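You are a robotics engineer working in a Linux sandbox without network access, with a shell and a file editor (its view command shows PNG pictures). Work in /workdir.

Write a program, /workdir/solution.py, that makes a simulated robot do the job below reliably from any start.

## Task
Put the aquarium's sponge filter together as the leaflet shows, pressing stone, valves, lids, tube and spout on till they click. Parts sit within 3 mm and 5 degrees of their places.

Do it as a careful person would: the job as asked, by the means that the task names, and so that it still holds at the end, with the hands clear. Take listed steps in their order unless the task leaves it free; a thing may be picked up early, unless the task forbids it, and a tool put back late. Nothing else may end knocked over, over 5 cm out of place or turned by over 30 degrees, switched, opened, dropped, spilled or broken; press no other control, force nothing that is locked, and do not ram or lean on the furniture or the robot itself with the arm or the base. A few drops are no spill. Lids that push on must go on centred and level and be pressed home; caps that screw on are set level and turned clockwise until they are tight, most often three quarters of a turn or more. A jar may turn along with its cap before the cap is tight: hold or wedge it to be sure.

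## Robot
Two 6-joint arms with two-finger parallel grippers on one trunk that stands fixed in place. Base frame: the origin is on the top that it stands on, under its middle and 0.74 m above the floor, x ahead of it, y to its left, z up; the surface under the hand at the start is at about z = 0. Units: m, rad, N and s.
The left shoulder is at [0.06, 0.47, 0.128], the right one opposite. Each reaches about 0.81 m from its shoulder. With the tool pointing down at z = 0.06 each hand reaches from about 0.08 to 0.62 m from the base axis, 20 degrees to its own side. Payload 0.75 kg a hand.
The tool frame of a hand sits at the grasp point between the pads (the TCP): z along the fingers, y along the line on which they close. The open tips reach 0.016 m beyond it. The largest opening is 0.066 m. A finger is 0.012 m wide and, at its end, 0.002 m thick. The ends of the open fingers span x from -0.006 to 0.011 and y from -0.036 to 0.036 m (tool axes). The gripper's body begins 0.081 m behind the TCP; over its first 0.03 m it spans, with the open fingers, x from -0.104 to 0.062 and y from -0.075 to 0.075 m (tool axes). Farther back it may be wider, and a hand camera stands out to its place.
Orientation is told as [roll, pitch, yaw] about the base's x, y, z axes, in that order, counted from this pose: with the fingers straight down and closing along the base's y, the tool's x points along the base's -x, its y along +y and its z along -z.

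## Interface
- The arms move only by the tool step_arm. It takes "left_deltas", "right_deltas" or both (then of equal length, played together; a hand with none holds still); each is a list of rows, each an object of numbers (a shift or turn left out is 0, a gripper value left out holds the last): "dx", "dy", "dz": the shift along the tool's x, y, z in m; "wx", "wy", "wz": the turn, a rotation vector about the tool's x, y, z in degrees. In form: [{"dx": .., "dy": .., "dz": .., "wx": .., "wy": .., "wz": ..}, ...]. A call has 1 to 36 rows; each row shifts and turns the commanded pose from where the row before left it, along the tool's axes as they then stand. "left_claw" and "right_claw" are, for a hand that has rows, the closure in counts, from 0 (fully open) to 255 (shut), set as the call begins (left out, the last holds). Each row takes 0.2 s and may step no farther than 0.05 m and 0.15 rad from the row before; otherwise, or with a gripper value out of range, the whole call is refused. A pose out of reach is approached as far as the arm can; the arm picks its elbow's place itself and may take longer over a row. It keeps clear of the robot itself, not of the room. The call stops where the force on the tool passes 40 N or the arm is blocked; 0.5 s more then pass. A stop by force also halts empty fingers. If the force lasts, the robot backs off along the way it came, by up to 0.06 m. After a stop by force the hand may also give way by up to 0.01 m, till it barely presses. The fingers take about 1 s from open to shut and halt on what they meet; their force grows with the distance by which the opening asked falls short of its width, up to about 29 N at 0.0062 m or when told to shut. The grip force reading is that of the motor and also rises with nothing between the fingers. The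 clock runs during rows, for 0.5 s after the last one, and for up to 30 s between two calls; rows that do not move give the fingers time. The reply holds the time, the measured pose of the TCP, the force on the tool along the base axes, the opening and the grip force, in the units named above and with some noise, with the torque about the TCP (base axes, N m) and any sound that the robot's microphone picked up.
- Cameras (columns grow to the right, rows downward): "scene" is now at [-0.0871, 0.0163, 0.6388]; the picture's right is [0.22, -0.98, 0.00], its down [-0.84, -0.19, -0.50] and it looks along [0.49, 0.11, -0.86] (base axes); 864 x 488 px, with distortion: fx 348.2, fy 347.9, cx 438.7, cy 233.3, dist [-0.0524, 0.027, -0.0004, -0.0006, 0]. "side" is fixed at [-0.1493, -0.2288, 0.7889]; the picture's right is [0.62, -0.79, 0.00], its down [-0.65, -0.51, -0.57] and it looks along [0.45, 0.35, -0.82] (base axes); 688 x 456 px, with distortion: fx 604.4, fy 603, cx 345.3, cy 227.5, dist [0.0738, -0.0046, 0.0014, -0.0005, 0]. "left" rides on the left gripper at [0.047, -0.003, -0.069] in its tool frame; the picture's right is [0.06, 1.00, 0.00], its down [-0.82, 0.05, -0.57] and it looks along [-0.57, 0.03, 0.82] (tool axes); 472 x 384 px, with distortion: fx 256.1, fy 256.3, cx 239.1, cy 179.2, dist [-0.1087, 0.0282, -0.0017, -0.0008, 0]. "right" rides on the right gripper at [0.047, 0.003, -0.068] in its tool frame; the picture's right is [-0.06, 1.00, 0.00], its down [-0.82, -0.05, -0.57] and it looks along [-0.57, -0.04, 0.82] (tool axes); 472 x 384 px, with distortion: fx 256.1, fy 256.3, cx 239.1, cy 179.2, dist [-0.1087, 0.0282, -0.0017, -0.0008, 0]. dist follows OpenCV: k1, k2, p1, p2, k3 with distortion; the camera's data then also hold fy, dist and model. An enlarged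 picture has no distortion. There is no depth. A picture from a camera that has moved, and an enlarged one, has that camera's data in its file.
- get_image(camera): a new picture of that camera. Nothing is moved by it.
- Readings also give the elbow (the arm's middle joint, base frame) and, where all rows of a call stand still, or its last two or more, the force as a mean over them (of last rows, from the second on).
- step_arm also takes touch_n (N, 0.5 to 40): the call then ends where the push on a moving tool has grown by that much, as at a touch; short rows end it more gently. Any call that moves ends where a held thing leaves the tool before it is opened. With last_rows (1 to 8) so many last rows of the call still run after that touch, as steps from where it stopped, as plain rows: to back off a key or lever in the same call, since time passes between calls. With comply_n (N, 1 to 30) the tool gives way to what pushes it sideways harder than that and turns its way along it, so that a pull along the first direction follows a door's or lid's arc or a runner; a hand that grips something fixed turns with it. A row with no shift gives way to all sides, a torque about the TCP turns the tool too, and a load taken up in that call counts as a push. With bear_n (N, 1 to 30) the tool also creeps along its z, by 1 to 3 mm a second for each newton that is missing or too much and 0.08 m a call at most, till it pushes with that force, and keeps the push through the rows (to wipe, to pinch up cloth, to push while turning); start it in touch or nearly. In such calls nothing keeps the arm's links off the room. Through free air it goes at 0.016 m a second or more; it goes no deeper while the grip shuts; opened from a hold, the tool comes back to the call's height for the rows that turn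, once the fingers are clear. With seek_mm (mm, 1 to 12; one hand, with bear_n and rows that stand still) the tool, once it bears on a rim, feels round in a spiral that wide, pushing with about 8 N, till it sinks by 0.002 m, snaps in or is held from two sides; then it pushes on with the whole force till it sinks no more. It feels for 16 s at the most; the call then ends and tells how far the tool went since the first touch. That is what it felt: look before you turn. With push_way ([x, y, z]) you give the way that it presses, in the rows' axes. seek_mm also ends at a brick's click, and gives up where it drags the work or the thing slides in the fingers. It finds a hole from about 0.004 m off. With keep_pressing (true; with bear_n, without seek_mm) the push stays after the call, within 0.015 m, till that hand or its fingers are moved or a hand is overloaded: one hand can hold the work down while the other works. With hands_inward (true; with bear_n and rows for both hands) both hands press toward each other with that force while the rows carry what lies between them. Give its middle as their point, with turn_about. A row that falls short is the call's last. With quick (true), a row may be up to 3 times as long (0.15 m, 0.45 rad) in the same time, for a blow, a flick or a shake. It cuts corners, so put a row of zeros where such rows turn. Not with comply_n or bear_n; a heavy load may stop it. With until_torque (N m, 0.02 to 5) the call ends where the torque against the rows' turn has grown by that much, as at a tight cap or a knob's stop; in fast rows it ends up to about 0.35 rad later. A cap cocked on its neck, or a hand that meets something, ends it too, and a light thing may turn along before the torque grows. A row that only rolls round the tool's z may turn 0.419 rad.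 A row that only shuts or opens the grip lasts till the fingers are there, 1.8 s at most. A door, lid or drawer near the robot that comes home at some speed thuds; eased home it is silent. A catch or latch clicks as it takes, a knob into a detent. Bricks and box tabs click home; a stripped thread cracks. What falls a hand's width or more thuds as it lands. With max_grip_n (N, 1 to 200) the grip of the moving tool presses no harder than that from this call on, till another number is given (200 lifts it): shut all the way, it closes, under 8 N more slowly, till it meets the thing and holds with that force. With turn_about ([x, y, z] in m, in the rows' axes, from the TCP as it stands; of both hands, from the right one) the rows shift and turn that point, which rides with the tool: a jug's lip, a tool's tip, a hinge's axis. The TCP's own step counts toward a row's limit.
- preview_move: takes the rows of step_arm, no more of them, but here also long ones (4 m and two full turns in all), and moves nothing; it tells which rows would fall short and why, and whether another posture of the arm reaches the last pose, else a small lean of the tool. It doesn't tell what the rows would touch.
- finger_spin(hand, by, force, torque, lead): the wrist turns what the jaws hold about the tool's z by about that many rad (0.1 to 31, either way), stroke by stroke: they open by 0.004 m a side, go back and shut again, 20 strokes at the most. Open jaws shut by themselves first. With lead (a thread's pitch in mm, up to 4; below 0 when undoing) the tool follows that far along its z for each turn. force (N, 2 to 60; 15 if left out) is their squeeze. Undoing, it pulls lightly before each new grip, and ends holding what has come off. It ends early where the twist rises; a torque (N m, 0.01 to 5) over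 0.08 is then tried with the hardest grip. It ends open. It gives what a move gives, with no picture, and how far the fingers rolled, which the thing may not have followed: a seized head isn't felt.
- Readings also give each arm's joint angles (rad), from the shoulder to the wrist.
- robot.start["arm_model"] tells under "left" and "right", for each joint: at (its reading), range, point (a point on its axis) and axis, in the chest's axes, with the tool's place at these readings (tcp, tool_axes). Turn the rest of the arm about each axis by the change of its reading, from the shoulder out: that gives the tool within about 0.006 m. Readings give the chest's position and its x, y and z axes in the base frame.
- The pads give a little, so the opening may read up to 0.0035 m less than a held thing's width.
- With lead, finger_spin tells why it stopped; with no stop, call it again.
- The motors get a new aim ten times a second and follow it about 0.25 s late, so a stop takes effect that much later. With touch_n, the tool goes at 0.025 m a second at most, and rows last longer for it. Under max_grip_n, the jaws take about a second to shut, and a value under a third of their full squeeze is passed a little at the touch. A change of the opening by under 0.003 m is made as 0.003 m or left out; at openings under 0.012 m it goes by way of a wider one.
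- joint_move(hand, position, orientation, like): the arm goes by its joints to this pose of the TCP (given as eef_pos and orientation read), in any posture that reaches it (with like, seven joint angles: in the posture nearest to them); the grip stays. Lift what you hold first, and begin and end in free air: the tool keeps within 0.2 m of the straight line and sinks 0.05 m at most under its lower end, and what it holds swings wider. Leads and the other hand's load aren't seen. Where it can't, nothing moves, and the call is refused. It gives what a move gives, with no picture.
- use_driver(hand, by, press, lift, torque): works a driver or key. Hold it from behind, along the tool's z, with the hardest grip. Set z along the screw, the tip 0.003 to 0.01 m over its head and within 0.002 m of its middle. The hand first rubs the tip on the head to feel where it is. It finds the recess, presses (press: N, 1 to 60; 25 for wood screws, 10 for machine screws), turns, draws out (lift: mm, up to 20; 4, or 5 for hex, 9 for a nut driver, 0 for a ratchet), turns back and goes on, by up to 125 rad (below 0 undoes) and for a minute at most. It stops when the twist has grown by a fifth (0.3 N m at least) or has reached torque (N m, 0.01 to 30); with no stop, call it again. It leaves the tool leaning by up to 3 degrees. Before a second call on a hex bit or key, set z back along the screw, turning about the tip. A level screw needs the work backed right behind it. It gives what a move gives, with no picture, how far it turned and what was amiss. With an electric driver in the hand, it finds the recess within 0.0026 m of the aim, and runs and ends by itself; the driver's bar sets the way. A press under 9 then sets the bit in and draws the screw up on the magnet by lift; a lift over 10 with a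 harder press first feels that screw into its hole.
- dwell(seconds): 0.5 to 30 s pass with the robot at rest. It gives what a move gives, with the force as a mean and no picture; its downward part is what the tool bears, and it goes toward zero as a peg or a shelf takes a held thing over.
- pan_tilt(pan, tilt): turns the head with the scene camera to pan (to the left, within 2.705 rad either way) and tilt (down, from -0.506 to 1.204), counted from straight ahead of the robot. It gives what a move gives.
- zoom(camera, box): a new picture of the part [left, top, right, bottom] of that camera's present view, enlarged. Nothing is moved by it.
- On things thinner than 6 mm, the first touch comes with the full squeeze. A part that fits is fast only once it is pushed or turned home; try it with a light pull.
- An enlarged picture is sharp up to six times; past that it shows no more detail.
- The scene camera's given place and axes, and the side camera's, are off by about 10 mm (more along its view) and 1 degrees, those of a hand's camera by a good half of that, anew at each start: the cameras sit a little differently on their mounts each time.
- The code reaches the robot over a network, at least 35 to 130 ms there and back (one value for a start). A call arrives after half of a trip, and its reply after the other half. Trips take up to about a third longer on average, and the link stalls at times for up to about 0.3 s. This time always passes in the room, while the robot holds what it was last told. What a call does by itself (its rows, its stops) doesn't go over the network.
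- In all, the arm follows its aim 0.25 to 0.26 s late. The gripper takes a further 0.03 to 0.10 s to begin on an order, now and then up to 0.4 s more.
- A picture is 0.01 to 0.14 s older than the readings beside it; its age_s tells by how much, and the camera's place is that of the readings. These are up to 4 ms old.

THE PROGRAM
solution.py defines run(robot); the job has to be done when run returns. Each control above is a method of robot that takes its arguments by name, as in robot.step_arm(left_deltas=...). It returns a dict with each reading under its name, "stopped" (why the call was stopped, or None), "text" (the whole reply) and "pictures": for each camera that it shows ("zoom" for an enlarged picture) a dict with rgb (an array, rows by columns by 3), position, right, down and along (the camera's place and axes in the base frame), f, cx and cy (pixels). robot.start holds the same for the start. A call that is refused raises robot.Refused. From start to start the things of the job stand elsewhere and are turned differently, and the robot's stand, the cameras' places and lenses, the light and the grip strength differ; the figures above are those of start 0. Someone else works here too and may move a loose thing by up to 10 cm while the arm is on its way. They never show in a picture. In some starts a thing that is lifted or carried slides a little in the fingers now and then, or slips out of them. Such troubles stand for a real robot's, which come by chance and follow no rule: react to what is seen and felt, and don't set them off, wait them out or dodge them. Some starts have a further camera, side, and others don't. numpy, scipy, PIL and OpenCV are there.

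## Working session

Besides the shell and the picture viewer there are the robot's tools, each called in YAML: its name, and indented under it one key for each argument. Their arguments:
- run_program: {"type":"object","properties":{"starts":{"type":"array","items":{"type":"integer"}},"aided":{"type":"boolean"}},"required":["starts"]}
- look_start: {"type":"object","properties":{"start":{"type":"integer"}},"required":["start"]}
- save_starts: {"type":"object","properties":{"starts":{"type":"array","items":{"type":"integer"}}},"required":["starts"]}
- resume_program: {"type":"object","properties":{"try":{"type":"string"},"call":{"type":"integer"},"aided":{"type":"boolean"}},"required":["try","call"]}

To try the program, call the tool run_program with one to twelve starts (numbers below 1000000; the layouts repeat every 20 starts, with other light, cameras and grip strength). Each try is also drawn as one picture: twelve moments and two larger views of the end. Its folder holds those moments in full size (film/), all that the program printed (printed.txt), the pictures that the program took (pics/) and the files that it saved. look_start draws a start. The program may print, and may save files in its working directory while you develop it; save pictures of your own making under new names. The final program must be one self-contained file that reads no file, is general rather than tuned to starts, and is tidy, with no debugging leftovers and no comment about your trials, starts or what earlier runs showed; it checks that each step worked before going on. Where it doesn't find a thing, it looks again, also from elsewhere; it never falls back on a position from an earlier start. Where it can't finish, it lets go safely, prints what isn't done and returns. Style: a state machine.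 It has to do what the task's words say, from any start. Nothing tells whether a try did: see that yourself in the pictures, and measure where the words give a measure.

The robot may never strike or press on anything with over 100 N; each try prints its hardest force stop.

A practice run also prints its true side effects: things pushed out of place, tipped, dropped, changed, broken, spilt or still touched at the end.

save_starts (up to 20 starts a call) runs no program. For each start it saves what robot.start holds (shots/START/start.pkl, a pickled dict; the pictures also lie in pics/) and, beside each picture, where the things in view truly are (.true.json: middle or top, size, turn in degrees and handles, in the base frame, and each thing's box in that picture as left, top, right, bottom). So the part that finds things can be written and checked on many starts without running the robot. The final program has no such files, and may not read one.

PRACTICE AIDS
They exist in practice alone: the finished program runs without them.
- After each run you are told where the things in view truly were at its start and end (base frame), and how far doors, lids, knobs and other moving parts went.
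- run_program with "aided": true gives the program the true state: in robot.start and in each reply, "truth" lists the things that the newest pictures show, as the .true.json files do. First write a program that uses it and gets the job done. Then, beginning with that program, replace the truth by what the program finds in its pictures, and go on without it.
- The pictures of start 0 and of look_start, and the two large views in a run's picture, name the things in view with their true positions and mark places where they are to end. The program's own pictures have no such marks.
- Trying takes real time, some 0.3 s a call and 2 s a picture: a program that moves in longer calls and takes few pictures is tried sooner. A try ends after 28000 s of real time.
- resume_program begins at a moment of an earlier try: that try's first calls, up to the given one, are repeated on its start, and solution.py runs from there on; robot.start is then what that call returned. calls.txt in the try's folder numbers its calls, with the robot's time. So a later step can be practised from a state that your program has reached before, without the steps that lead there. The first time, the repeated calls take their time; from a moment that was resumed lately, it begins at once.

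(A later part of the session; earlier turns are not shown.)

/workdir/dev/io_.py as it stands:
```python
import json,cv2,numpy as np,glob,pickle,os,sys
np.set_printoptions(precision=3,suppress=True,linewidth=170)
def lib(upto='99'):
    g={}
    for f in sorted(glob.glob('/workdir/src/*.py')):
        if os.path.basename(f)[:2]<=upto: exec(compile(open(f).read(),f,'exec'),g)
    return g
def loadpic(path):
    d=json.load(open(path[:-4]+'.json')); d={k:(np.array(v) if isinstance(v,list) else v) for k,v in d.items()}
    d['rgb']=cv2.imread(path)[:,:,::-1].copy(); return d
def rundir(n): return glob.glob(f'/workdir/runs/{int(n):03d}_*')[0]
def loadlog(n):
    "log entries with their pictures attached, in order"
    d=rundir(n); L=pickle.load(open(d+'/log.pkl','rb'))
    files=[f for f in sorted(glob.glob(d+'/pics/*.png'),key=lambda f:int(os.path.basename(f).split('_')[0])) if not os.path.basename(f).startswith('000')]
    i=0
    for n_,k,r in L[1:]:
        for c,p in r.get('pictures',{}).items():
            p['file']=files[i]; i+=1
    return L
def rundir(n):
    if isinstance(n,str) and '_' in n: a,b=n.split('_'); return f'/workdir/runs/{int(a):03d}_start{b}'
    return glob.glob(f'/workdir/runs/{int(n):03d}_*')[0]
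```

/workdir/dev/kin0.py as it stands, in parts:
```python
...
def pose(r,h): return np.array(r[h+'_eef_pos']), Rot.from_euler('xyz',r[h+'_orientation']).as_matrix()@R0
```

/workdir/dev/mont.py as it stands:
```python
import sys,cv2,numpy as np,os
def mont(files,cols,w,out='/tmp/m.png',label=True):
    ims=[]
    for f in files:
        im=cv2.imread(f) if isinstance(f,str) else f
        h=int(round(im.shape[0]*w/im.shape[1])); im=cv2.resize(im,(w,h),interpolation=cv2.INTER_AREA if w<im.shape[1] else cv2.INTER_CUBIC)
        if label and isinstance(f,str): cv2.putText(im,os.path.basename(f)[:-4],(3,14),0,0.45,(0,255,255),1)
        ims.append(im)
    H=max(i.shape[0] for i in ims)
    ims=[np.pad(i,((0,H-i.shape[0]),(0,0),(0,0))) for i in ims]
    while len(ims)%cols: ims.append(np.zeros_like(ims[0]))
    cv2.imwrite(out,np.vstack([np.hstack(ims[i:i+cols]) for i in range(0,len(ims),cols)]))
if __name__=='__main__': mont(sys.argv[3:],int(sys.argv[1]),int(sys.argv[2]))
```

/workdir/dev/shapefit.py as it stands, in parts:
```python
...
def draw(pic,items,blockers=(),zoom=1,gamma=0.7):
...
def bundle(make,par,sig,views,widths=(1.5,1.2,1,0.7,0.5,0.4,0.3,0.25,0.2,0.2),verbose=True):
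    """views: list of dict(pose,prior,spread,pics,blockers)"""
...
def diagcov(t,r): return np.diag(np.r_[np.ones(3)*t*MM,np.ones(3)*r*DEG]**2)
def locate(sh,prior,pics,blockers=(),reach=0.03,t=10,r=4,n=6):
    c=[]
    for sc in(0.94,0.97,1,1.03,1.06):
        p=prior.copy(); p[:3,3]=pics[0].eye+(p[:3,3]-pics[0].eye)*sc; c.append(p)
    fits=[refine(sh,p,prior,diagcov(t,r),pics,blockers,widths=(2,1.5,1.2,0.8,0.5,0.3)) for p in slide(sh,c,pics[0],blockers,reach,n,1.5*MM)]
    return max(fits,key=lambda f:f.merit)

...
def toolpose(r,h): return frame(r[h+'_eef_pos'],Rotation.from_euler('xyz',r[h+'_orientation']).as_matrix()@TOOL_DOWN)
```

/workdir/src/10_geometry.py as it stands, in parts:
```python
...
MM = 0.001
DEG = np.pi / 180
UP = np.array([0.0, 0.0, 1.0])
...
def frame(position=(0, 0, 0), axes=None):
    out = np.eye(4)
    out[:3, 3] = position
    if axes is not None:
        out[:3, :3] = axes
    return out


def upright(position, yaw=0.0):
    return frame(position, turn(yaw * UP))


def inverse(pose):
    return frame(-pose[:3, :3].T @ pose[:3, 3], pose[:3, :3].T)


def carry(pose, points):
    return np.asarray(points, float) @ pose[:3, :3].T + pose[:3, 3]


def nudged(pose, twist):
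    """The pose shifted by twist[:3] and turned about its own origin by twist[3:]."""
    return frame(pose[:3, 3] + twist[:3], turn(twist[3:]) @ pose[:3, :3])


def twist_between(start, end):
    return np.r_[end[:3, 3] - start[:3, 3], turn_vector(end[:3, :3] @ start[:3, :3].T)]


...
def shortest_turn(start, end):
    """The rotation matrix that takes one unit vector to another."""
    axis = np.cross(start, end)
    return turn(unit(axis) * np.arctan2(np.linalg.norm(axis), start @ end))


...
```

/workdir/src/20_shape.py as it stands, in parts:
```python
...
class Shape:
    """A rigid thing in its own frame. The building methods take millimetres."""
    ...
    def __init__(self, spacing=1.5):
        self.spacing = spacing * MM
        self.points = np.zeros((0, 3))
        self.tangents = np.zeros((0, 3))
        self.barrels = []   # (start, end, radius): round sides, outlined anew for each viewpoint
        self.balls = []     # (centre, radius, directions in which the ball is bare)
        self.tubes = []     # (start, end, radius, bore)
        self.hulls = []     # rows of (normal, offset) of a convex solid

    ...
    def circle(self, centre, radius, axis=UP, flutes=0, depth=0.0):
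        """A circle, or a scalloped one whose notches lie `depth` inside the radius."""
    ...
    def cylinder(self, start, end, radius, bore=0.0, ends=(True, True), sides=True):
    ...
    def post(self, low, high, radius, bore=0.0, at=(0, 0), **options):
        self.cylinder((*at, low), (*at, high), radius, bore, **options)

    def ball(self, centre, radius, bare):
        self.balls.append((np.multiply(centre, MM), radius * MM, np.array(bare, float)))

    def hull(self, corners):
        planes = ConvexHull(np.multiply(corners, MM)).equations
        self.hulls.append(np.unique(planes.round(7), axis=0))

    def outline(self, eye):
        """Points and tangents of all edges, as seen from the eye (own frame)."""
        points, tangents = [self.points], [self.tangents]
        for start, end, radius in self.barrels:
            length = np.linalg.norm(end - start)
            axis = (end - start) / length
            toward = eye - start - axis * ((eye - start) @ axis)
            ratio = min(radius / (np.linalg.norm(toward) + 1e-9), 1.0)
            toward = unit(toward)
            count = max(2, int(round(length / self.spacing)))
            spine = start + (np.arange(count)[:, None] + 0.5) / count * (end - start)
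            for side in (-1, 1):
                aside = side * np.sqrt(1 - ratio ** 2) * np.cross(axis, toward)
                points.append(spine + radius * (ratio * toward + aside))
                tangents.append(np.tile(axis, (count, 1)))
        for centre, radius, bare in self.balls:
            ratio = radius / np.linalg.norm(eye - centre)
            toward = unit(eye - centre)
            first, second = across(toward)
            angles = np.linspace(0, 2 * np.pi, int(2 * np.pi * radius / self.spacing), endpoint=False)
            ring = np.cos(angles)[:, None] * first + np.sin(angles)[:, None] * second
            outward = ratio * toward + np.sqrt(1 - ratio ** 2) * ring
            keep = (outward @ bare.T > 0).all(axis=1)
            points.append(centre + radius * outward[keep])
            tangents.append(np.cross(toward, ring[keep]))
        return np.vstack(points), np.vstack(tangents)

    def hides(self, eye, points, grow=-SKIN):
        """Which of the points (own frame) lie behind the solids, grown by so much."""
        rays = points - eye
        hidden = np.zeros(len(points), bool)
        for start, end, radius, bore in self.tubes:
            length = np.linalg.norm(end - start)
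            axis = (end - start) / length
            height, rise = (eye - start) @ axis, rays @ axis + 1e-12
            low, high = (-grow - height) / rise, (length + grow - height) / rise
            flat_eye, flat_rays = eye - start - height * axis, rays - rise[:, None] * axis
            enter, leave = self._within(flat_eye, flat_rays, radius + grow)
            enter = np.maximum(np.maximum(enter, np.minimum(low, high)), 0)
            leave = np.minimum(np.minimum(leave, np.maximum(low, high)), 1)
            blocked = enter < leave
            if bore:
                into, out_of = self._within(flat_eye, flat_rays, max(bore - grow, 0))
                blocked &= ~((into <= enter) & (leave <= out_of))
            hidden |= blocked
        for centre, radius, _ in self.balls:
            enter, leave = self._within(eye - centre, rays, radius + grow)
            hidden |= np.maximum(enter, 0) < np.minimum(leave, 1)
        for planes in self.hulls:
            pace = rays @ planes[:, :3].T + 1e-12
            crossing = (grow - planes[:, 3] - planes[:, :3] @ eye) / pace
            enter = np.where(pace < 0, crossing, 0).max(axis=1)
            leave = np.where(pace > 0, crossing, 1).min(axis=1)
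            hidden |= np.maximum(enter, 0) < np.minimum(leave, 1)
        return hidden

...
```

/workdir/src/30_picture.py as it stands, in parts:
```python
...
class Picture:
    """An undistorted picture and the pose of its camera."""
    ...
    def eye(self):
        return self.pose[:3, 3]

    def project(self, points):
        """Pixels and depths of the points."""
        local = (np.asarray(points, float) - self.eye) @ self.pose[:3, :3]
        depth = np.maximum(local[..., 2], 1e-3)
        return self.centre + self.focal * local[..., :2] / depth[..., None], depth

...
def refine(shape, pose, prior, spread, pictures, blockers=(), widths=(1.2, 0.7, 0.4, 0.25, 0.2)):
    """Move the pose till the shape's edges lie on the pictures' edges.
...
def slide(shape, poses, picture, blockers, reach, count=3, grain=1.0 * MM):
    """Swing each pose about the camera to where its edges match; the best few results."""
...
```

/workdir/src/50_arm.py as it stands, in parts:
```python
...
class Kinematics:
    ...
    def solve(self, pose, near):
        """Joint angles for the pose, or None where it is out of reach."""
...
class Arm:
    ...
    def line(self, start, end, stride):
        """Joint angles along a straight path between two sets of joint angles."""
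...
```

```bash
cd /workdir; cat > src/25_parts.py <<'E'


# ---------------------------------------------------------------------------
# The filter's parts (millimetres; origin in the middle of the underside)
# ---------------------------------------------------------------------------

CUP_OFFSET = 54.0
BARB_OFFSET = -33.1


def foot_shape():
    shape = Shape(2.5)
    length, width, height, round_off = 86.8, 41.8, 11.5, 3.2
    for level, side in itertools.product((round_off, height - round_off), (-1, 1)):
        shape.cylinder((-length, side * width, level), (length, side * width, level), round_off, ends=(0, 0))
        shape.cylinder((side * length, -width, level), (side * length, width, level), round_off, ends=(0, 0))
    core = np.array([length, width, height / 2 - round_off])
    shape.hull([np.multiply(corner, core + round_off * way) + (0, 0, height / 2)
                for corner in itertools.product((-1, 1), repeat=3) for way in np.eye(3)])
    for x in (-CUP_OFFSET, CUP_OFFSET):
        shape.post(height, 38, 23.8, 21.35, at=(x, 0))
        shape.circle((x, 0, height), 21.35)
    shape.post(height, 35.9, 17.0, 13.65)
    shape.post(height, 24.2, 13.65, ends=(0, 1), sides=False)
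    shape.post(24.2, 33.9, 1.4)
    shape.post(height, 23.9, 7.0, at=(0, BARB_OFFSET))
    shape.post(23.9, 32.8, 2.45, at=(0, BARB_OFFSET))
    return shape


def finger_shape(gap):
    """Both fingers in the tool's frame: the edges that the hand's camera sees, and their bulk."""
    shape = Shape(1.0)
    for side in (-1, 1):
        def spot(x, y, z):
            return x, side * (gap / MM / 2 + y), z

        near, far, outer = spot(8.95, 0.1, 15.84), spot(-0.83, 0, 15.5), spot(8.95, 1.8, 15.84)
        back, inner = spot(13.6, 12.6, -8), spot(-13.84, 3.6, -20)
        for start, end in ((near, far), (near, outer), (outer, back), (far, inner)):
            shape.line(start, end)
        shape.hull([near, far, outer, spot(-0.83, 1.8, 15.5), spot(19.8, 27, -40), spot(19.8, 5.6, -40),
                    spot(-21.2, 5.6, -40), spot(-21.2, 27, -40)])
        shape.hull([spot(x, y, z) for x, z in ((17, -22), (25, -38), (25, -65), (-22, -65), (-15, -22))
                    for y in (4, 32)])
    return shape
E
cd dev; cat > an2.py <<'E'
from shapefit import *
globals().update(lib('59'))
np.set_printoptions(precision=1)
def calib(L):
    out={}
    for i,(n,k,r) in enumerate(L):
        if n=='fingers':
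            h=k['side']; nom=inverse(toolpose(L[0][2],h))@Picture({**L[0][2]['pictures'][h],'rgb':np.zeros((2,2,3),np.uint8)}).pose
            pic=Picture(loadpic(L[i+1][2]['pictures']['zoom']['file'])); pic.pose=nom
            sh=finger_shape(0.0659); sh.hulls=[]
            c=[frame(pic.eye*(1-sc)) for sc in(0.86,0.93,1,1.07,1.14)]
            f=max([refine(sh,p,np.eye(4),diagcov(5,0.5),[pic],widths=(2,1.5,1,0.7,0.5,0.3,0.2)) for p in slide(sh,c,pic,(),0.018,5)],key=lambda f:f.merit)
            out[h]=(nom,inverse(f.pose)@nom,f.support)
    return out
def looks(L):
    for i,(n,k,r) in enumerate(L):
        if n=='look':
            pics=[]
            for m in L[i+1:]:
                if m[0]!='zoom': break
                pics.append(Picture(loadpic(m[2]['pictures']['zoom']['file'])))
            yield k['what'],k['side'],pics,[m[2] for m in L[:i] if 'left_eef_pos' in m[2]][-1]
if __name__=='__main__':
  for run in('5_0','5_3','5_8'):
    L=loadlog(run); C=calib(L); print(run,{h:(twist_between(c[0],c[1])*1000,round(c[2],2)) for h,c in C.items()})
    t=[t for t in L[0][2]['truth'] if 'foot' in t['name']][0]; F=upright((*t['centre'][:2],0),t['yaw']*DEG)
    K=Kinematics(L[0][2],'left'); sh=foot_shape()
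    for what,h,pics,r in looks(L):
        if what!='foot': continue
        nom,cam,_=C[h]; read=pics[0].pose@inverse(nom)
        for p in pics: p.pose=read@cam
        bl=[(finger_shape(0.0659),read,1*MM)]
        f=locate(sh,F,pics,bl,0.04); f=refine(sh,f.pose,F,diagcov(15,5),pics,bl,widths=(0.5,0.3,0.2,0.2))
        true=F@inverse(f.pose)@read; d=twist_between(read,true)
        q=K.solve(read,np.array(r[h+'_joint angles'])[K.JOINTS]); qt=K.solve(true,q)
        print('%.2f'%f.support,read[:3,3]*1000,'err',d[:3]*1000,d[3:]/DEG,'dq',(qt-q)*1000,'q6 %.2f'%q[5])
E
python3 an2.py
```

```text
5_0 {'left': (array([ 5.6, -0.5, -2.6,  1.9,  2.3, -6.7]), np.float64(0.98)), 'right': (array([ 2.8, -1. , -1.4, -4.6, -6.1, 10.9]), np.float64(0.98))}
0.66 [189.9  99.9 175.2] err [-5.6  5.5  6.5] [-1.8  6.4  2. ] dq [-50.8 -20.9   9.1 116.8  22.7 -30.5] q6 1.24
0.65 [219.5 131.2 176.1] err [-5.8  5.6  5.9] [-2.9  6.6  2. ] dq [-60.8 -23.8  15.9 127.7  18.4 -45.3] q6 -0.45
0.68 [253.5 104.1 175.9] err [-5.7  6.5  6.5] [-2.9  6.3  1.8] dq [-54.  -25.2  16.9 120.7  19.6 -35.4] q6 -1.88
0.70 [203.4  69.8 174.1] err [-4.4  6.6  6.8] [-1.9  6.3  1.8] dq [-50.3 -23.7  15.5 115.2  18.7 -29.7] q6 2.27
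0.70 [199.7 137.9 234.2] err [-6.6  6.9  6.2] [-2.7  6.8  0.8] dq [-62.6 -26.6  16.3 127.4  18.7 -43.4] q6 0.12
0.63 [190.  150.3 140.3] err [-2.8  6.1  3.5] [-2.5  6.7  2.9] dq [-72.7 -22.4  12.1 152.   18.7 -74.2] q6 0.18
0.66 [208.3 122.  148.8] err [-6.2  5.3  6.3] [-2.6  6.4  2.5] dq [-54.8 -26.1  17.6 123.3  16.3 -38.8] q6 0.12
0.66 [209.6 121.4 146.8] err [-6.4  5.5  6.3] [-2.6  6.3  2.5] dq [-53.9 -27.   18.8 122.3  15.5 -38.2] q6 0.12
0.67 [212.  122.6 145.6] err [-6.   5.2  6.1] [-2.7  6.4  2.5] dq [-55.8 -25.6  17.5 124.6  15.5 -41.4] q6 0.11
0.66 [208.8 123.1 145.4] err [-6.2  5.4  5.9] [-2.7  6.4  2.6] dq [-55.3 -26.4  19.  123.6  14.4 -40.3] q6 0.12
0.67 [205.  122.6 147.2] err [-5.9  5.1  6.5] [-2.6  6.4  2.5] dq [-55.7 -25.1  15.1 124.4  17.7 -41.3] q6 0.12
0.66 [206.6 125.5 146.3] err [-6.   5.1  6.1] [-2.6  6.4  2.5] dq [-56.  -24.9  16.5 124.2  16.5 -41.6] q6 0.12
0.66 [206.6 128.8 142.8] err [-6.   5.6  5.9] [-2.8  6.4  2.6] dq [-57.4 -27.6  20.2 125.2  13.2 -43.3] q6 0.12
0.67 [205.6 126.  146.7] err [-6.3  5.4  6.1] [-2.7  6.4  2.5] dq [-55.5 -26.8  18.4 124.   15.1 -41.1] q6 0.12
0.67 [210.6 120.5 148.6] err [-6.4  5.7  5.9] [-2.6  6.3  2.6] dq [-54.  -27.3  19.  122.8  14.3 -37.8] q6 0.12
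0.67 [208.9 122.6 148.4] err [-5.9  5.4  5.9] [-2.6  6.5  2.5] dq [-56.4 -25.5  17.  124.6  15.7 -41.5] q6 0.13
0.66 [208.7 122.6 146.2] err [-6.7  5.8  6.4] [-2.7  6.4  2.6] dq [-54.3 -28.4  19.6 123.5  15.2 -38.4] q6 0.11
5_3 {'left': (array([ 4. ,  2.7, -8.9,  1.4, -3.4, -4.1]), np.float64(0.97)), 'right': (array([ 5.2, -1. , -7.3,  0.5, -0.4, 12.1]), np.float64(0.99))}
0.70 [233.4  86.8 176.3] err [-4.2 -6.2 -0.6] [-2.1 -0.5 -0.3] dq [ 11.9 -11.4  18.4   6.8 -44.2   6.5] q6 1.15
0.71 [262.  114.  175.3] err [-2.4 -5.2 -0.5] [-2.1 -0.1 -0.2] dq [  3.8 -10.   16.1  16.  -38.3  -2.3] q6 -0.52
0.68 [297.4  90.1 176.7] err [-1.6 -4.9 -0.6] [-1.8 -0.2 -0.3] dq [  2.7  -8.7  15.3  13.9 -35.6  -4.3] q6 -1.95
0.72 [249.7  56.2 176.8] err [-3.4 -6.1 -0.9] [-1.9 -0.7 -0.3] dq [ 11.   -9.7  18.    2.8 -42.7   5.8] q6 2.19
0.72 [241.6 119.7 234.7] err [-2.8 -5.7 -0.5] [-2.2 -0.1 -0.3] dq [  4.8 -10.6  16.2  16.4 -39.8  -0.5] q6 0.04
0.69 [235.7 131.4 139.2] err [-2.9 -5.2  1. ] [-2.  -0.2 -0.1] dq [  7.6  -8.8  13.2  11.9 -38.2   2.5] q6 0.06
0.70 [248.4 104.1 146.4] err [-3.  -5.6 -0.9] [-2.2 -0.2 -0.1] dq [  5.6 -10.2  17.8  15.2 -42.5   0.2] q6 0.04
0.69 [252.3 104.3 145.9] err [-2.8 -5.3 -0.7] [-2.2 -0.2 -0.1] dq [  4.6 -11.   18.5  15.8 -42.2  -1.3] q6 0.03
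0.69 [254.7 103.3 145.7] err [-2.5 -4.8 -0.3] [-2.3  0.  -0.1] dq [  1.6 -12.2  18.9  19.7 -41.3  -5.7] q6 0.03
0.69 [252.5 103.8 145.7] err [-2.9 -5.4 -0.7] [-2.1 -0.2 -0.1] dq [  5.3 -10.7  18.2  14.9 -42.2   0.3] q6 0.04
0.69 [249.8 102.6 147.4] err [-2.9 -5.5 -1. ] [-2.2 -0.2 -0.1] dq [  5.1 -10.3  18.4  15.3 -42.9  -0.6] q6 0.04
0.69 [247.4 109.5 144. ] err [-2.8 -5.3 -0.5] [-2.2 -0.  -0.1] dq [  3.5 -10.6  16.9  18.1 -40.5  -3.1] q6 0.03
0.68 [249.1 108.4 146.9] err [-2.7 -5.2 -0.7] [-2.2 -0.  -0.1] dq [  3.4 -10.6  17.7  18.  -41.2  -3.4] q6 0.03
0.69 [249.3 105.3 147.1] err [-2.8 -5.2 -0.8] [-2.1 -0.1 -0.1] dq [  4.2 -10.3  17.7  16.2 -41.1  -1.8] q6 0.04
0.69 [249.5 103.6 146.8] err [-3.  -5.5 -1. ] [-2.1 -0.2 -0.1] dq [  6.1  -9.9  17.9  14.2 -42.2   0.6] q6 0.04
0.70 [250.  101.1 149.5] err [-3.  -5.4 -0.7] [-2.1 -0.2 -0.1] dq [  5.5 -10.4  17.8  15.1 -41.7   0.2] q6 0.04
0.69 [249.9 103.5 146.4] err [-3.  -5.6 -1.1] [-2.1 -0.2 -0.1] dq [  5.8  -9.9  18.3  14.9 -43.2   0.6] q6 0.04
5_8 {'left': (array([-5.5,  1.8, -0.6, -8.2,  0. ,  0.6]), np.float64(0.93)), 'right': (array([-3.3,  1.7,  4.9, -4.1, -3.7,  0.3]), np.float64(0.99))}
0.63 [260.1 104.6 173.9] err [1.5 7.2 0.9] [0.  2.8 5.9] dq [-32.7  -4.2   3.8  43.5  22.9  65.2] q6 1.07
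0.61 [294.9 138.  174. ] err [-0.2  7.3  0.6] [-0.6  2.7  5.9] dq [-32.8  -8.5  10.1  46.   16.5  64.5] q6 -0.61
0.58 [323.7 109.4 177.2] err [-0.2  7.1  1. ] [-0.4  2.7  5.6] dq [-29.   -6.4   7.2  43.8  20.1  67.2] q6 -2.03
0.68 [274.9  77.1 175.9] err [1.6 7.1 1.2] [0.1 2.7 5.8] dq [-29.3  -3.9   2.6  40.5  23.9  70.5] q6 2.12
0.67 [272.6 145.5 234.1] err [0.1 7.6 0.6] [-0.6  2.7  5.5] dq [-35.5 -10.4  12.   46.8  15.   62.4] q6 -0.05
0.58 [261.8 154.6 138.1] err [ 1.2  7.4 -1.4] [-1.3  4.   6. ] dq [-41.3  -6.4  11.   61.2  14.1  45.8] q6 -0.07
0.62 [278.  125.2 145. ] err [0.2 8.1 1.2] [-0.5  2.7  6.1] dq [-33.6 -12.3  14.   45.8  14.6  62.5] q6 -0.04
0.62 [282.  125.9 147. ] err [0.1 7.5 0.9] [-0.6  2.7  6. ] dq [-32.6 -10.8  13.1  45.7  13.6  63.1] q6 -0.05
0.61 [285.  127.1 146.5] err [0.  7.6 0.8] [-0.6  2.7  6. ] dq [-32.4 -11.   13.5  45.4  13.5  63.6] q6 -0.05
0.61 [284.  125.3 146.6] err [-0.2  7.4  0.7] [-0.6  2.7  6. ] dq [-31.5 -10.8  13.5  45.2  13.4  64.3] q6 -0.06
0.63 [279.  126.8 148.7] err [0.1 7.7 0.9] [-0.5  2.7  6. ] dq [-33.1 -10.8  12.6  46.1  14.9  62.6] q6 -0.05
0.62 [279.1 129.3 148.2] err [0.1 7.5 1.1] [-0.5  2.7  6. ] dq [-33.2 -10.3  11.4  46.4  16.1  62.6] q6 -0.05
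0.62 [279.  131.6 145.8] err [-0.1  7.7  0.9] [-0.5  2.7  6.1] dq [-32.4 -11.3  13.1  45.1  14.9  64.3] q6 -0.06
0.62 [278.1 129.2 146.4] err [0.3 7.2 0.8] [-0.5  2.7  6.1] dq [-32.9  -8.7  10.4  45.8  15.9  63.1] q6 -0.05
0.63 [278.2 126.2 147.2] err [-0.1  7.4  0.9] [-0.5  2.7  6. ] dq [-31.9 -10.6  12.5  45.3  14.9  64.3] q6 -0.05
0.63 [277.4 126.8 150.3] err [0.1 7.6 0.7] [-0.5  2.7  6. ] dq [-32.7 -11.   13.7  45.5  13.5  63.8] q6 -0.05
0.61 [278.  127.8 146. ] err [-0.1  7.4  0.8] [-0.4  2.6  6.1] dq [-31.9 -10.   12.2  45.   15.   64.4] q6 -0.05
```

```bash
cd /workdir/dev; cat > fit_parts.py <<'E'
from an2 import *
from mont import mont
np.set_printoptions(precision=2)
def stone(r=7,h=30,c=0.6):
    s=Shape(1.0); s.post(c,h-c,r); return s
def airv(r=6.5,h=25,pr=2.5,ph=33.5,kz=14,kr=4.5,k0=9,k1=11.5,sr=2,c=0.3):
    s=Shape(0.9); s.post(c,h,r); s.post(h,ph,pr,ends=(1,0))
    s.cylinder((0,-k0,kz),(0,-k1,kz),kr); s.cylinder((0,-r,kz),(0,-k0,kz),sr,ends=(0,0)); return s
def check(r=6.3,h=28,pr=2.5,ph=36.5,b0=11,b1=15,br=6.5,c=0.3):
    s=Shape(0.9); s.post(c,h,r); s.post(h,ph,pr,ends=(1,0)); s.post(b0,b1,br); return s
def ceramic(r=19.5,h=36,hr=5,c=1.5,tr=18,c0=1):
    s=Shape(2); s.post(c0,h-c,r); s.post(h-c,h,tr,hr,ends=(0,1),sides=False); return s
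def lid(r=26,h=20,h2=22,r2=24,sr=7.5,sh=88,tr=3,th=95,c=0):
    s=Shape(2); s.post(c,h,r); s.post(h,h2,r2,ends=(0,0),sides=False); s.post(h2,sh,sr,ends=(1,0)); s.post(sh,th,tr,ends=(0,1),sides=False); return s
def sponge(n):
    def f(r=26,d=2,hr=9,hd=0.7,h=65,c=0.5,sr=25.7):
        s=Shape(2); s.post(0,h,r-d-.3,ends=(0,0),sides=False); s.barrels.append((np.zeros(3),np.array([0,0,h*MM]),sr*MM))
        s.circle((0,0,h),r,flutes=n,depth=d); s.circle((0,0,c),r,flutes=n,depth=d); s.circle((0,0,h),hr,flutes=n,depth=hd); return s
    return f
def tube(r=12,h=140,b0=9,b1=13,c=0):
    s=Shape(2); s.post(c,h,r); s.circle((0,0,b0),r); s.circle((0,0,b1),r); return s
def spout(r=15,h=18,pr=12.5,pz=35.5,L=32,ri=11,c=0):
    s=Shape(1.5); s.post(c,h,r); s.post(h,pz,pr,ends=(1,0)); s.ball((0,0,pz),pr,[(0,0,1),(0,1,0)])
    s.cylinder((0,0,pz),(0,-L,pz),pr,ends=(0,1)); s.circle((0,-L,pz),ri,(0,-1,0)); return s
import inspect
M={'air stone':stone,'air valve':airv,'check valve':check,'ceramic block':ceramic,'strainer lid':lid,'black coarse sponge':sponge(10),'blue fine sponge':sponge(14),'lift tube':tube,'outlet spout':spout}
FIX={'air stone':['r'],'air valve':['r'],'check valve':['br'],'ceramic block':['r'],'strainer lid':['r'],'black coarse sponge':['h'],'blue fine sponge':['h'],'lift tube':['r'],'outlet spout':['r']}
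if __name__=='__main__':
  V={}
  for run in('5_0','5_3','5_8'):
    L=loadlog(run); C=calib(L)
    for what,h,pics,r in looks(L):
        if what=='foot': continue
        t=[t for t in L[0][2]['truth'] if t['name']==what][0]; F=upright((*t['centre'][:2],t['foot_top_z'][0]),t['yaw']*DEG)
        if what=='outlet spout': F=F@frame((0,0.0085,0))
        if what=='air valve': F=F@frame((0,0.0025,0))
        nom,cam,_=C[h]; read=pics[0].pose@inverse(nom)
        for p in pics: p.pose=read@cam
        V.setdefault(what,[]).append(dict(prior=F,pics=pics,read=read,blockers=[(finger_shape(0.0659),read,1*MM)],spread=diagcov(15,5),run=run))
  ims=[]
  for what,views in V.items():
    if len(sys.argv)>1 and not any(a in what for a in sys.argv[1:]): continue
    make=M[what]; par={k:v.default for k,v in inspect.signature(make).parameters.items()}; sh=make()
    for v in views:
        best=None
        for e in [(0,0,0),(4,0,0),(-4,0,0),(0,4,0),(0,-4,0)]:
            P=inverse(nudged(v['read'],np.r_[0,0,0,np.array(e)*DEG])@inverse(v['read']))@v['prior']
            c=[frame(v['pics'][0].eye+(P[:3,3]-v['pics'][0].eye)*sc,P[:3,:3]) for sc in(0.94,1,1.06)]
            for p in slide(sh,c,v['pics'][0],v['blockers'],0.03,2):
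                f=refine(sh,p,v['prior'],v['spread'],v['pics'],v['blockers'],widths=(1.5,1.2,0.8,0.5,0.3))
                if best is None or f.merit>best.merit: best=f
        v['pose']=best.pose
    print(what); par=bundle(make,par,{k:(0 if k in FIX[what] else 1.5) for k in par},views,widths=(1,1,1,0.7,0.7,0.5,0.4,0.3,0.25,0.2,0.2,0.15,0.15))
    for v in views[::len(views)//3]:
        d=twist_between(v['read'],v['prior']@inverse(v['pose'])@v['read']); print('   ',v['run'],v['read'][:3,3],d[:3]*1000,d[3:]/DEG)
    for v in (views[0],views[1]):
        im=draw(v['pics'][0],[(make(**par),v['pose'])],v['blockers']); u=v['pics'][0].project(carry(v['pose'],[0,0,sh.outline(UP)[0][:,2].max()/2]))[0]
        x=int(np.clip(u[0]-140,0,472-280)); y=int(np.clip(u[1]-160,0,383-320)); ims.append(im[y:y+320,x:x+280])
  mont(ims,6,320)
E
python3 fit_parts.py
```

```text
check valve
r=6.91±0.18  h=27.44±1.08  pr=2.51±0.07  ph=36.50±1.50  b0=11.00±1.50  b1=15.00±1.50  c=0.67±1.17
support [0.76 0.8  0.78 0.82 0.78 0.8 ]
    5_0 [0.21 0.29 0.15] [-6.71  0.18  3.25] [-4.29  5.7  -0.01]
    5_3 [0.2  0.24 0.14] [-2.44 -5.04 -1.92] [-2.18 -0.21 -0.01]
    5_8 [0.21 0.29 0.14] [-0.27  7.68 -1.73] [-0.58  2.74 -0.02]
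air valve
h=23.98±0.86  pr=2.20±0.02  ph=33.50±1.50  kz=15.61±0.86  kr=4.60±0.03  k0=8.43±0.04  k1=11.32±0.04  sr=1.85±0.07  c=0.61±0.87
support [0.84 0.85 0.73 0.83 0.83 0.76 0.85 0.78 0.74]
    5_0 [0.21 0.36 0.14] [-1.52 -5.16 -9.23] [-5.52  4.62  3.21]
    5_3 [0.2  0.3  0.14] [  1.97  -4.24 -14.38] [-2.3  -0.81 -0.6 ]
    5_8 [0.21 0.35 0.14] [  1.87   2.83 -13.98] [-1.19  2.44  5.63]
air stone
h=29.76±1.34  c=1.54±0.68
support [0.95 0.97 0.95 0.96 0.93 0.96]
    5_0 [0.22 0.42 0.14] [  1.92  -7.29 -10.08] [-6.51  3.16 -0.  ]
    5_3 [0.21 0.37 0.13] [  4.08  -3.64 -13.61] [-1.88 -1.16  0.01]
    5_8 [0.21 0.41 0.14] [  3.72   2.31 -14.26] [-1.87  2.31  0.  ]
strainer lid
h=20.70±0.76  h2=23.27±0.78  r2=24.00±1.50  sr=7.90±0.04  sh=88.00±1.50  tr=4.86±0.09  th=93.24±0.82  c=-0.06±0.81
support [0.8  0.76 0.82 0.8  0.78 0.75]
    5_0 [0.28 0.41 0.19] [ 1.8  -5.36 -6.04] [-6.73  2.86  0.01]
    5_3 [0.27 0.36 0.19] [ 2.63 -3.93 -9.41] [-1.7  -1.37 -0.  ]
    5_8 [0.28 0.4  0.19] [  3.24   2.53 -10.17] [-2.07  2.36 -0.  ]
black coarse sponge
r=26.27±0.47  d=0.68±0.16  hr=8.93±0.17  hd=0.02±0.12  c=0.88±1.10  sr=26.57±0.46
support [0.56 0.61 0.56 0.58 0.57 0.58]
    5_0 [0.33 0.35 0.17] [-3.6  -3.55  5.2 ] [-6.17  3.63  3.26]
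    5_3 [0.31 0.29 0.17] [-2.04 -5.79  0.44] [-1.73 -1.36  2.8 ]
    5_8 [0.28 0.33 0.17] [-1.7   4.55 -2.61] [-1.5   1.81  2.4 ]
ceramic block
h=35.46±1.05  hr=5.71±0.04  c=1.55±0.07  tr=18.03±0.03  c0=1.73±1.05
support [0.67 0.85 0.81 0.88 0.67 0.74]
    5_0 [0.35 0.17 0.16] [-1.62  3.26 -1.19] [-4.52  5.34  0.02]
    5_3 [0.26 0.24 0.16] [-0.56 -4.66 -6.58] [-2.04 -0.89 -0.  ]
    5_8 [0.34 0.22 0.15] [ 1.68  7.77 -5.72] [-0.81  2.59  0.03]
outlet spout
h=17.96±0.86  pr=12.16±0.04  pz=35.38±0.88  L=31.16±0.10  ri=12.13±0.09  c=-0.03±0.89
support [0.63 0.72 0.61 0.71 0.63 0.68]
    5_0 [ 0.21 -0.13  0.19] [ 1.09 -7.55  8.31] [ 3.57 -4.43  2.78]
    5_3 [ 0.2  -0.18  0.19] [  2.54 -10.8    6.67] [-0.54 -0.61 -2.78]
    5_8 [ 0.2  -0.12  0.19] [-12.56  -0.93  12.44] [4.94 0.71 2.15]
lift tube
h=138.54±1.03  b0=7.91±0.86  b1=13.65±0.81  c=2.32±0.86
support [0.66 0.66 0.67 0.7  0.7  0.7 ]
    5_0 [ 0.22 -0.05  0.2 ] [ 4.77  7.26 -8.73] [-0.84 -4.17 -0.01]
    5_3 [ 0.22 -0.1   0.2 ] [ 7.98 -6.84 -8.93] [-1.96 -0.49  0.  ]
    5_8 [ 0.22 -0.04  0.2 ] [1.83 3.5  0.08] [3.8  7.17 0.  ]
blue fine sponge
r=25.95±0.44  d=0.21±0.12  hr=8.96±0.16  hd=-0.01±0.09  c=0.89±1.07  sr=26.85±0.44
support [0.59 0.66 0.57 0.67 0.56 0.65]
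    5_0 [ 0.33 -0.07  0.19] [-0.96  4.83 -3.27] [-1.73 -5.16  1.35]
    5_3 [ 0.33 -0.14  0.2 ] [ 0.25 -8.67  0.29] [-1.85 -1.01  1.64]
    5_8 [ 0.33 -0.08  0.2 ] [-9.44  5.09  4.2 ] [ 3.61 -0.39 -0.52]
```

View /tmp/m.png

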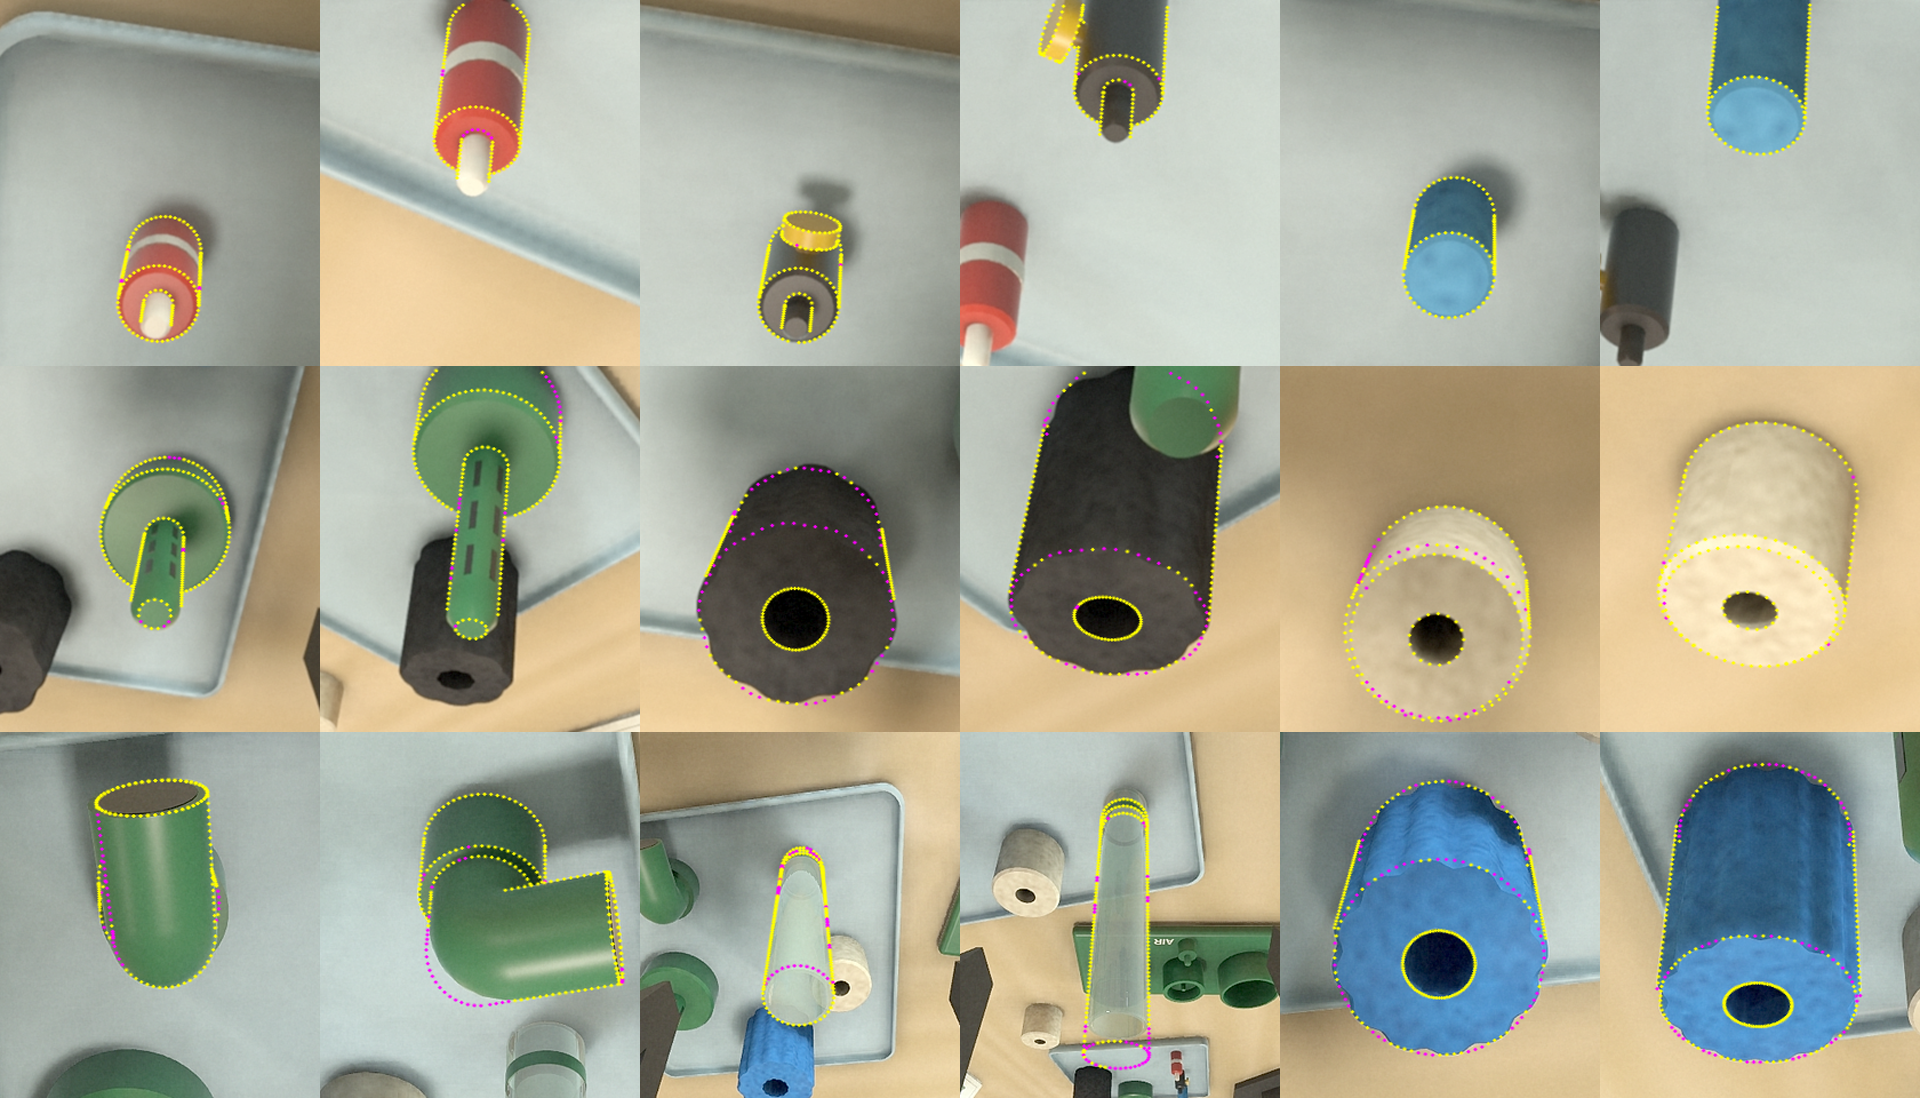

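```bash
cd /workdir; python3 - <<'E'
s=open('src/20_shape.py').read()
a=s.index('    def ball('); b=s.index('    def hull(')
s=s[:a]+'''    def bend(self, centre, start, end, radius):
        """A quarter turn of pipe about the centre, from one spoke to the other."""
        angles = np.linspace(0, np.pi / 2, 13)[:, None]
        spine = np.asarray(centre) + np.cos(angles) * start + np.sin(angles) * end
        for first, second in zip(spine, spine[1:]):
            self.barrels.append((first * MM, second * MM, radius * MM))
        for first, second in zip(spine[::3], spine[3::3]):
            self.tubes.append((first * MM, second * MM, (radius - 0.5) * MM, 0.0))

'''+s[b:]
a=s.index('        for centre, radius, bare in self.balls:'); b=s.index('        return np.vstack(points), np.vstack(tangents)')
s=s[:a]+s[b:]
a=s.index('        for centre, radius, _ in self.balls:'); b=s.index('        for planes in self.hulls:')
s=s[:a]+s[b:]
s=s.replace("        self.balls = []     # (centre, radius, directions in which the ball is bare)\n","")
s=s.replace("count = max(2, int(round(length / self.spacing)))\n            spine","count = max(1, int(round(length / self.spacing)))\n            spine")
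open('src/20_shape.py','w').write(s)
E
cd dev; python3 - <<'E'
from fit_parts import *
ims=[]
for run in('5_3','5_0'):
  L=loadlog(run); C=calib(L); seen=set()
  for what,h,pics,r in looks(L):
    if 'sponge' not in what or what in seen: continue
    seen.add(what)
    t=[t for t in L[0][2]['truth'] if t['name']==what][0]; F=upright((*t['centre'][:2],t['foot_top_z'][0]),t['yaw']*DEG)
    nom,cam,_=C[h]; read=pics[0].pose@inverse(nom); pics[0].pose=read@cam
    sh=sponge(12)(d=0,r=25.7,hd=0,hr=8.8); f=locate(sh,F,pics,(),0.04)
    P=upright(carry(f.pose,[0,0,0.065]),t['yaw']*DEG); P[:3,:3]=shortest_turn(UP,f.pose[:3,2])@P[:3,:3]
    th=np.linspace(0,2*np.pi,1440,endpoint=False); rr=np.r_[np.arange(6.5,11,0.1),np.arange(22,29,0.1)]*MM
    X=np.stack([rr[:,None]*np.cos(th),rr[:,None]*np.sin(th),0*rr[:,None]*th],-1)
    uv=pics[0].project(carry(P,X))[0].astype(np.float32)
    im=cv2.remap(pics[0].rgb[:,:,::-1].copy(),uv,None,cv2.INTER_CUBIC); im=(255*(im/255.)**0.5).astype(np.uint8)
    im[::10,::8]=(0,255,255); im[:,::120]=(0,0,255); ims.append(im)
cv2.imwrite('/tmp/m.png',np.vstack(ims))
E
```

```text
(no output)
```

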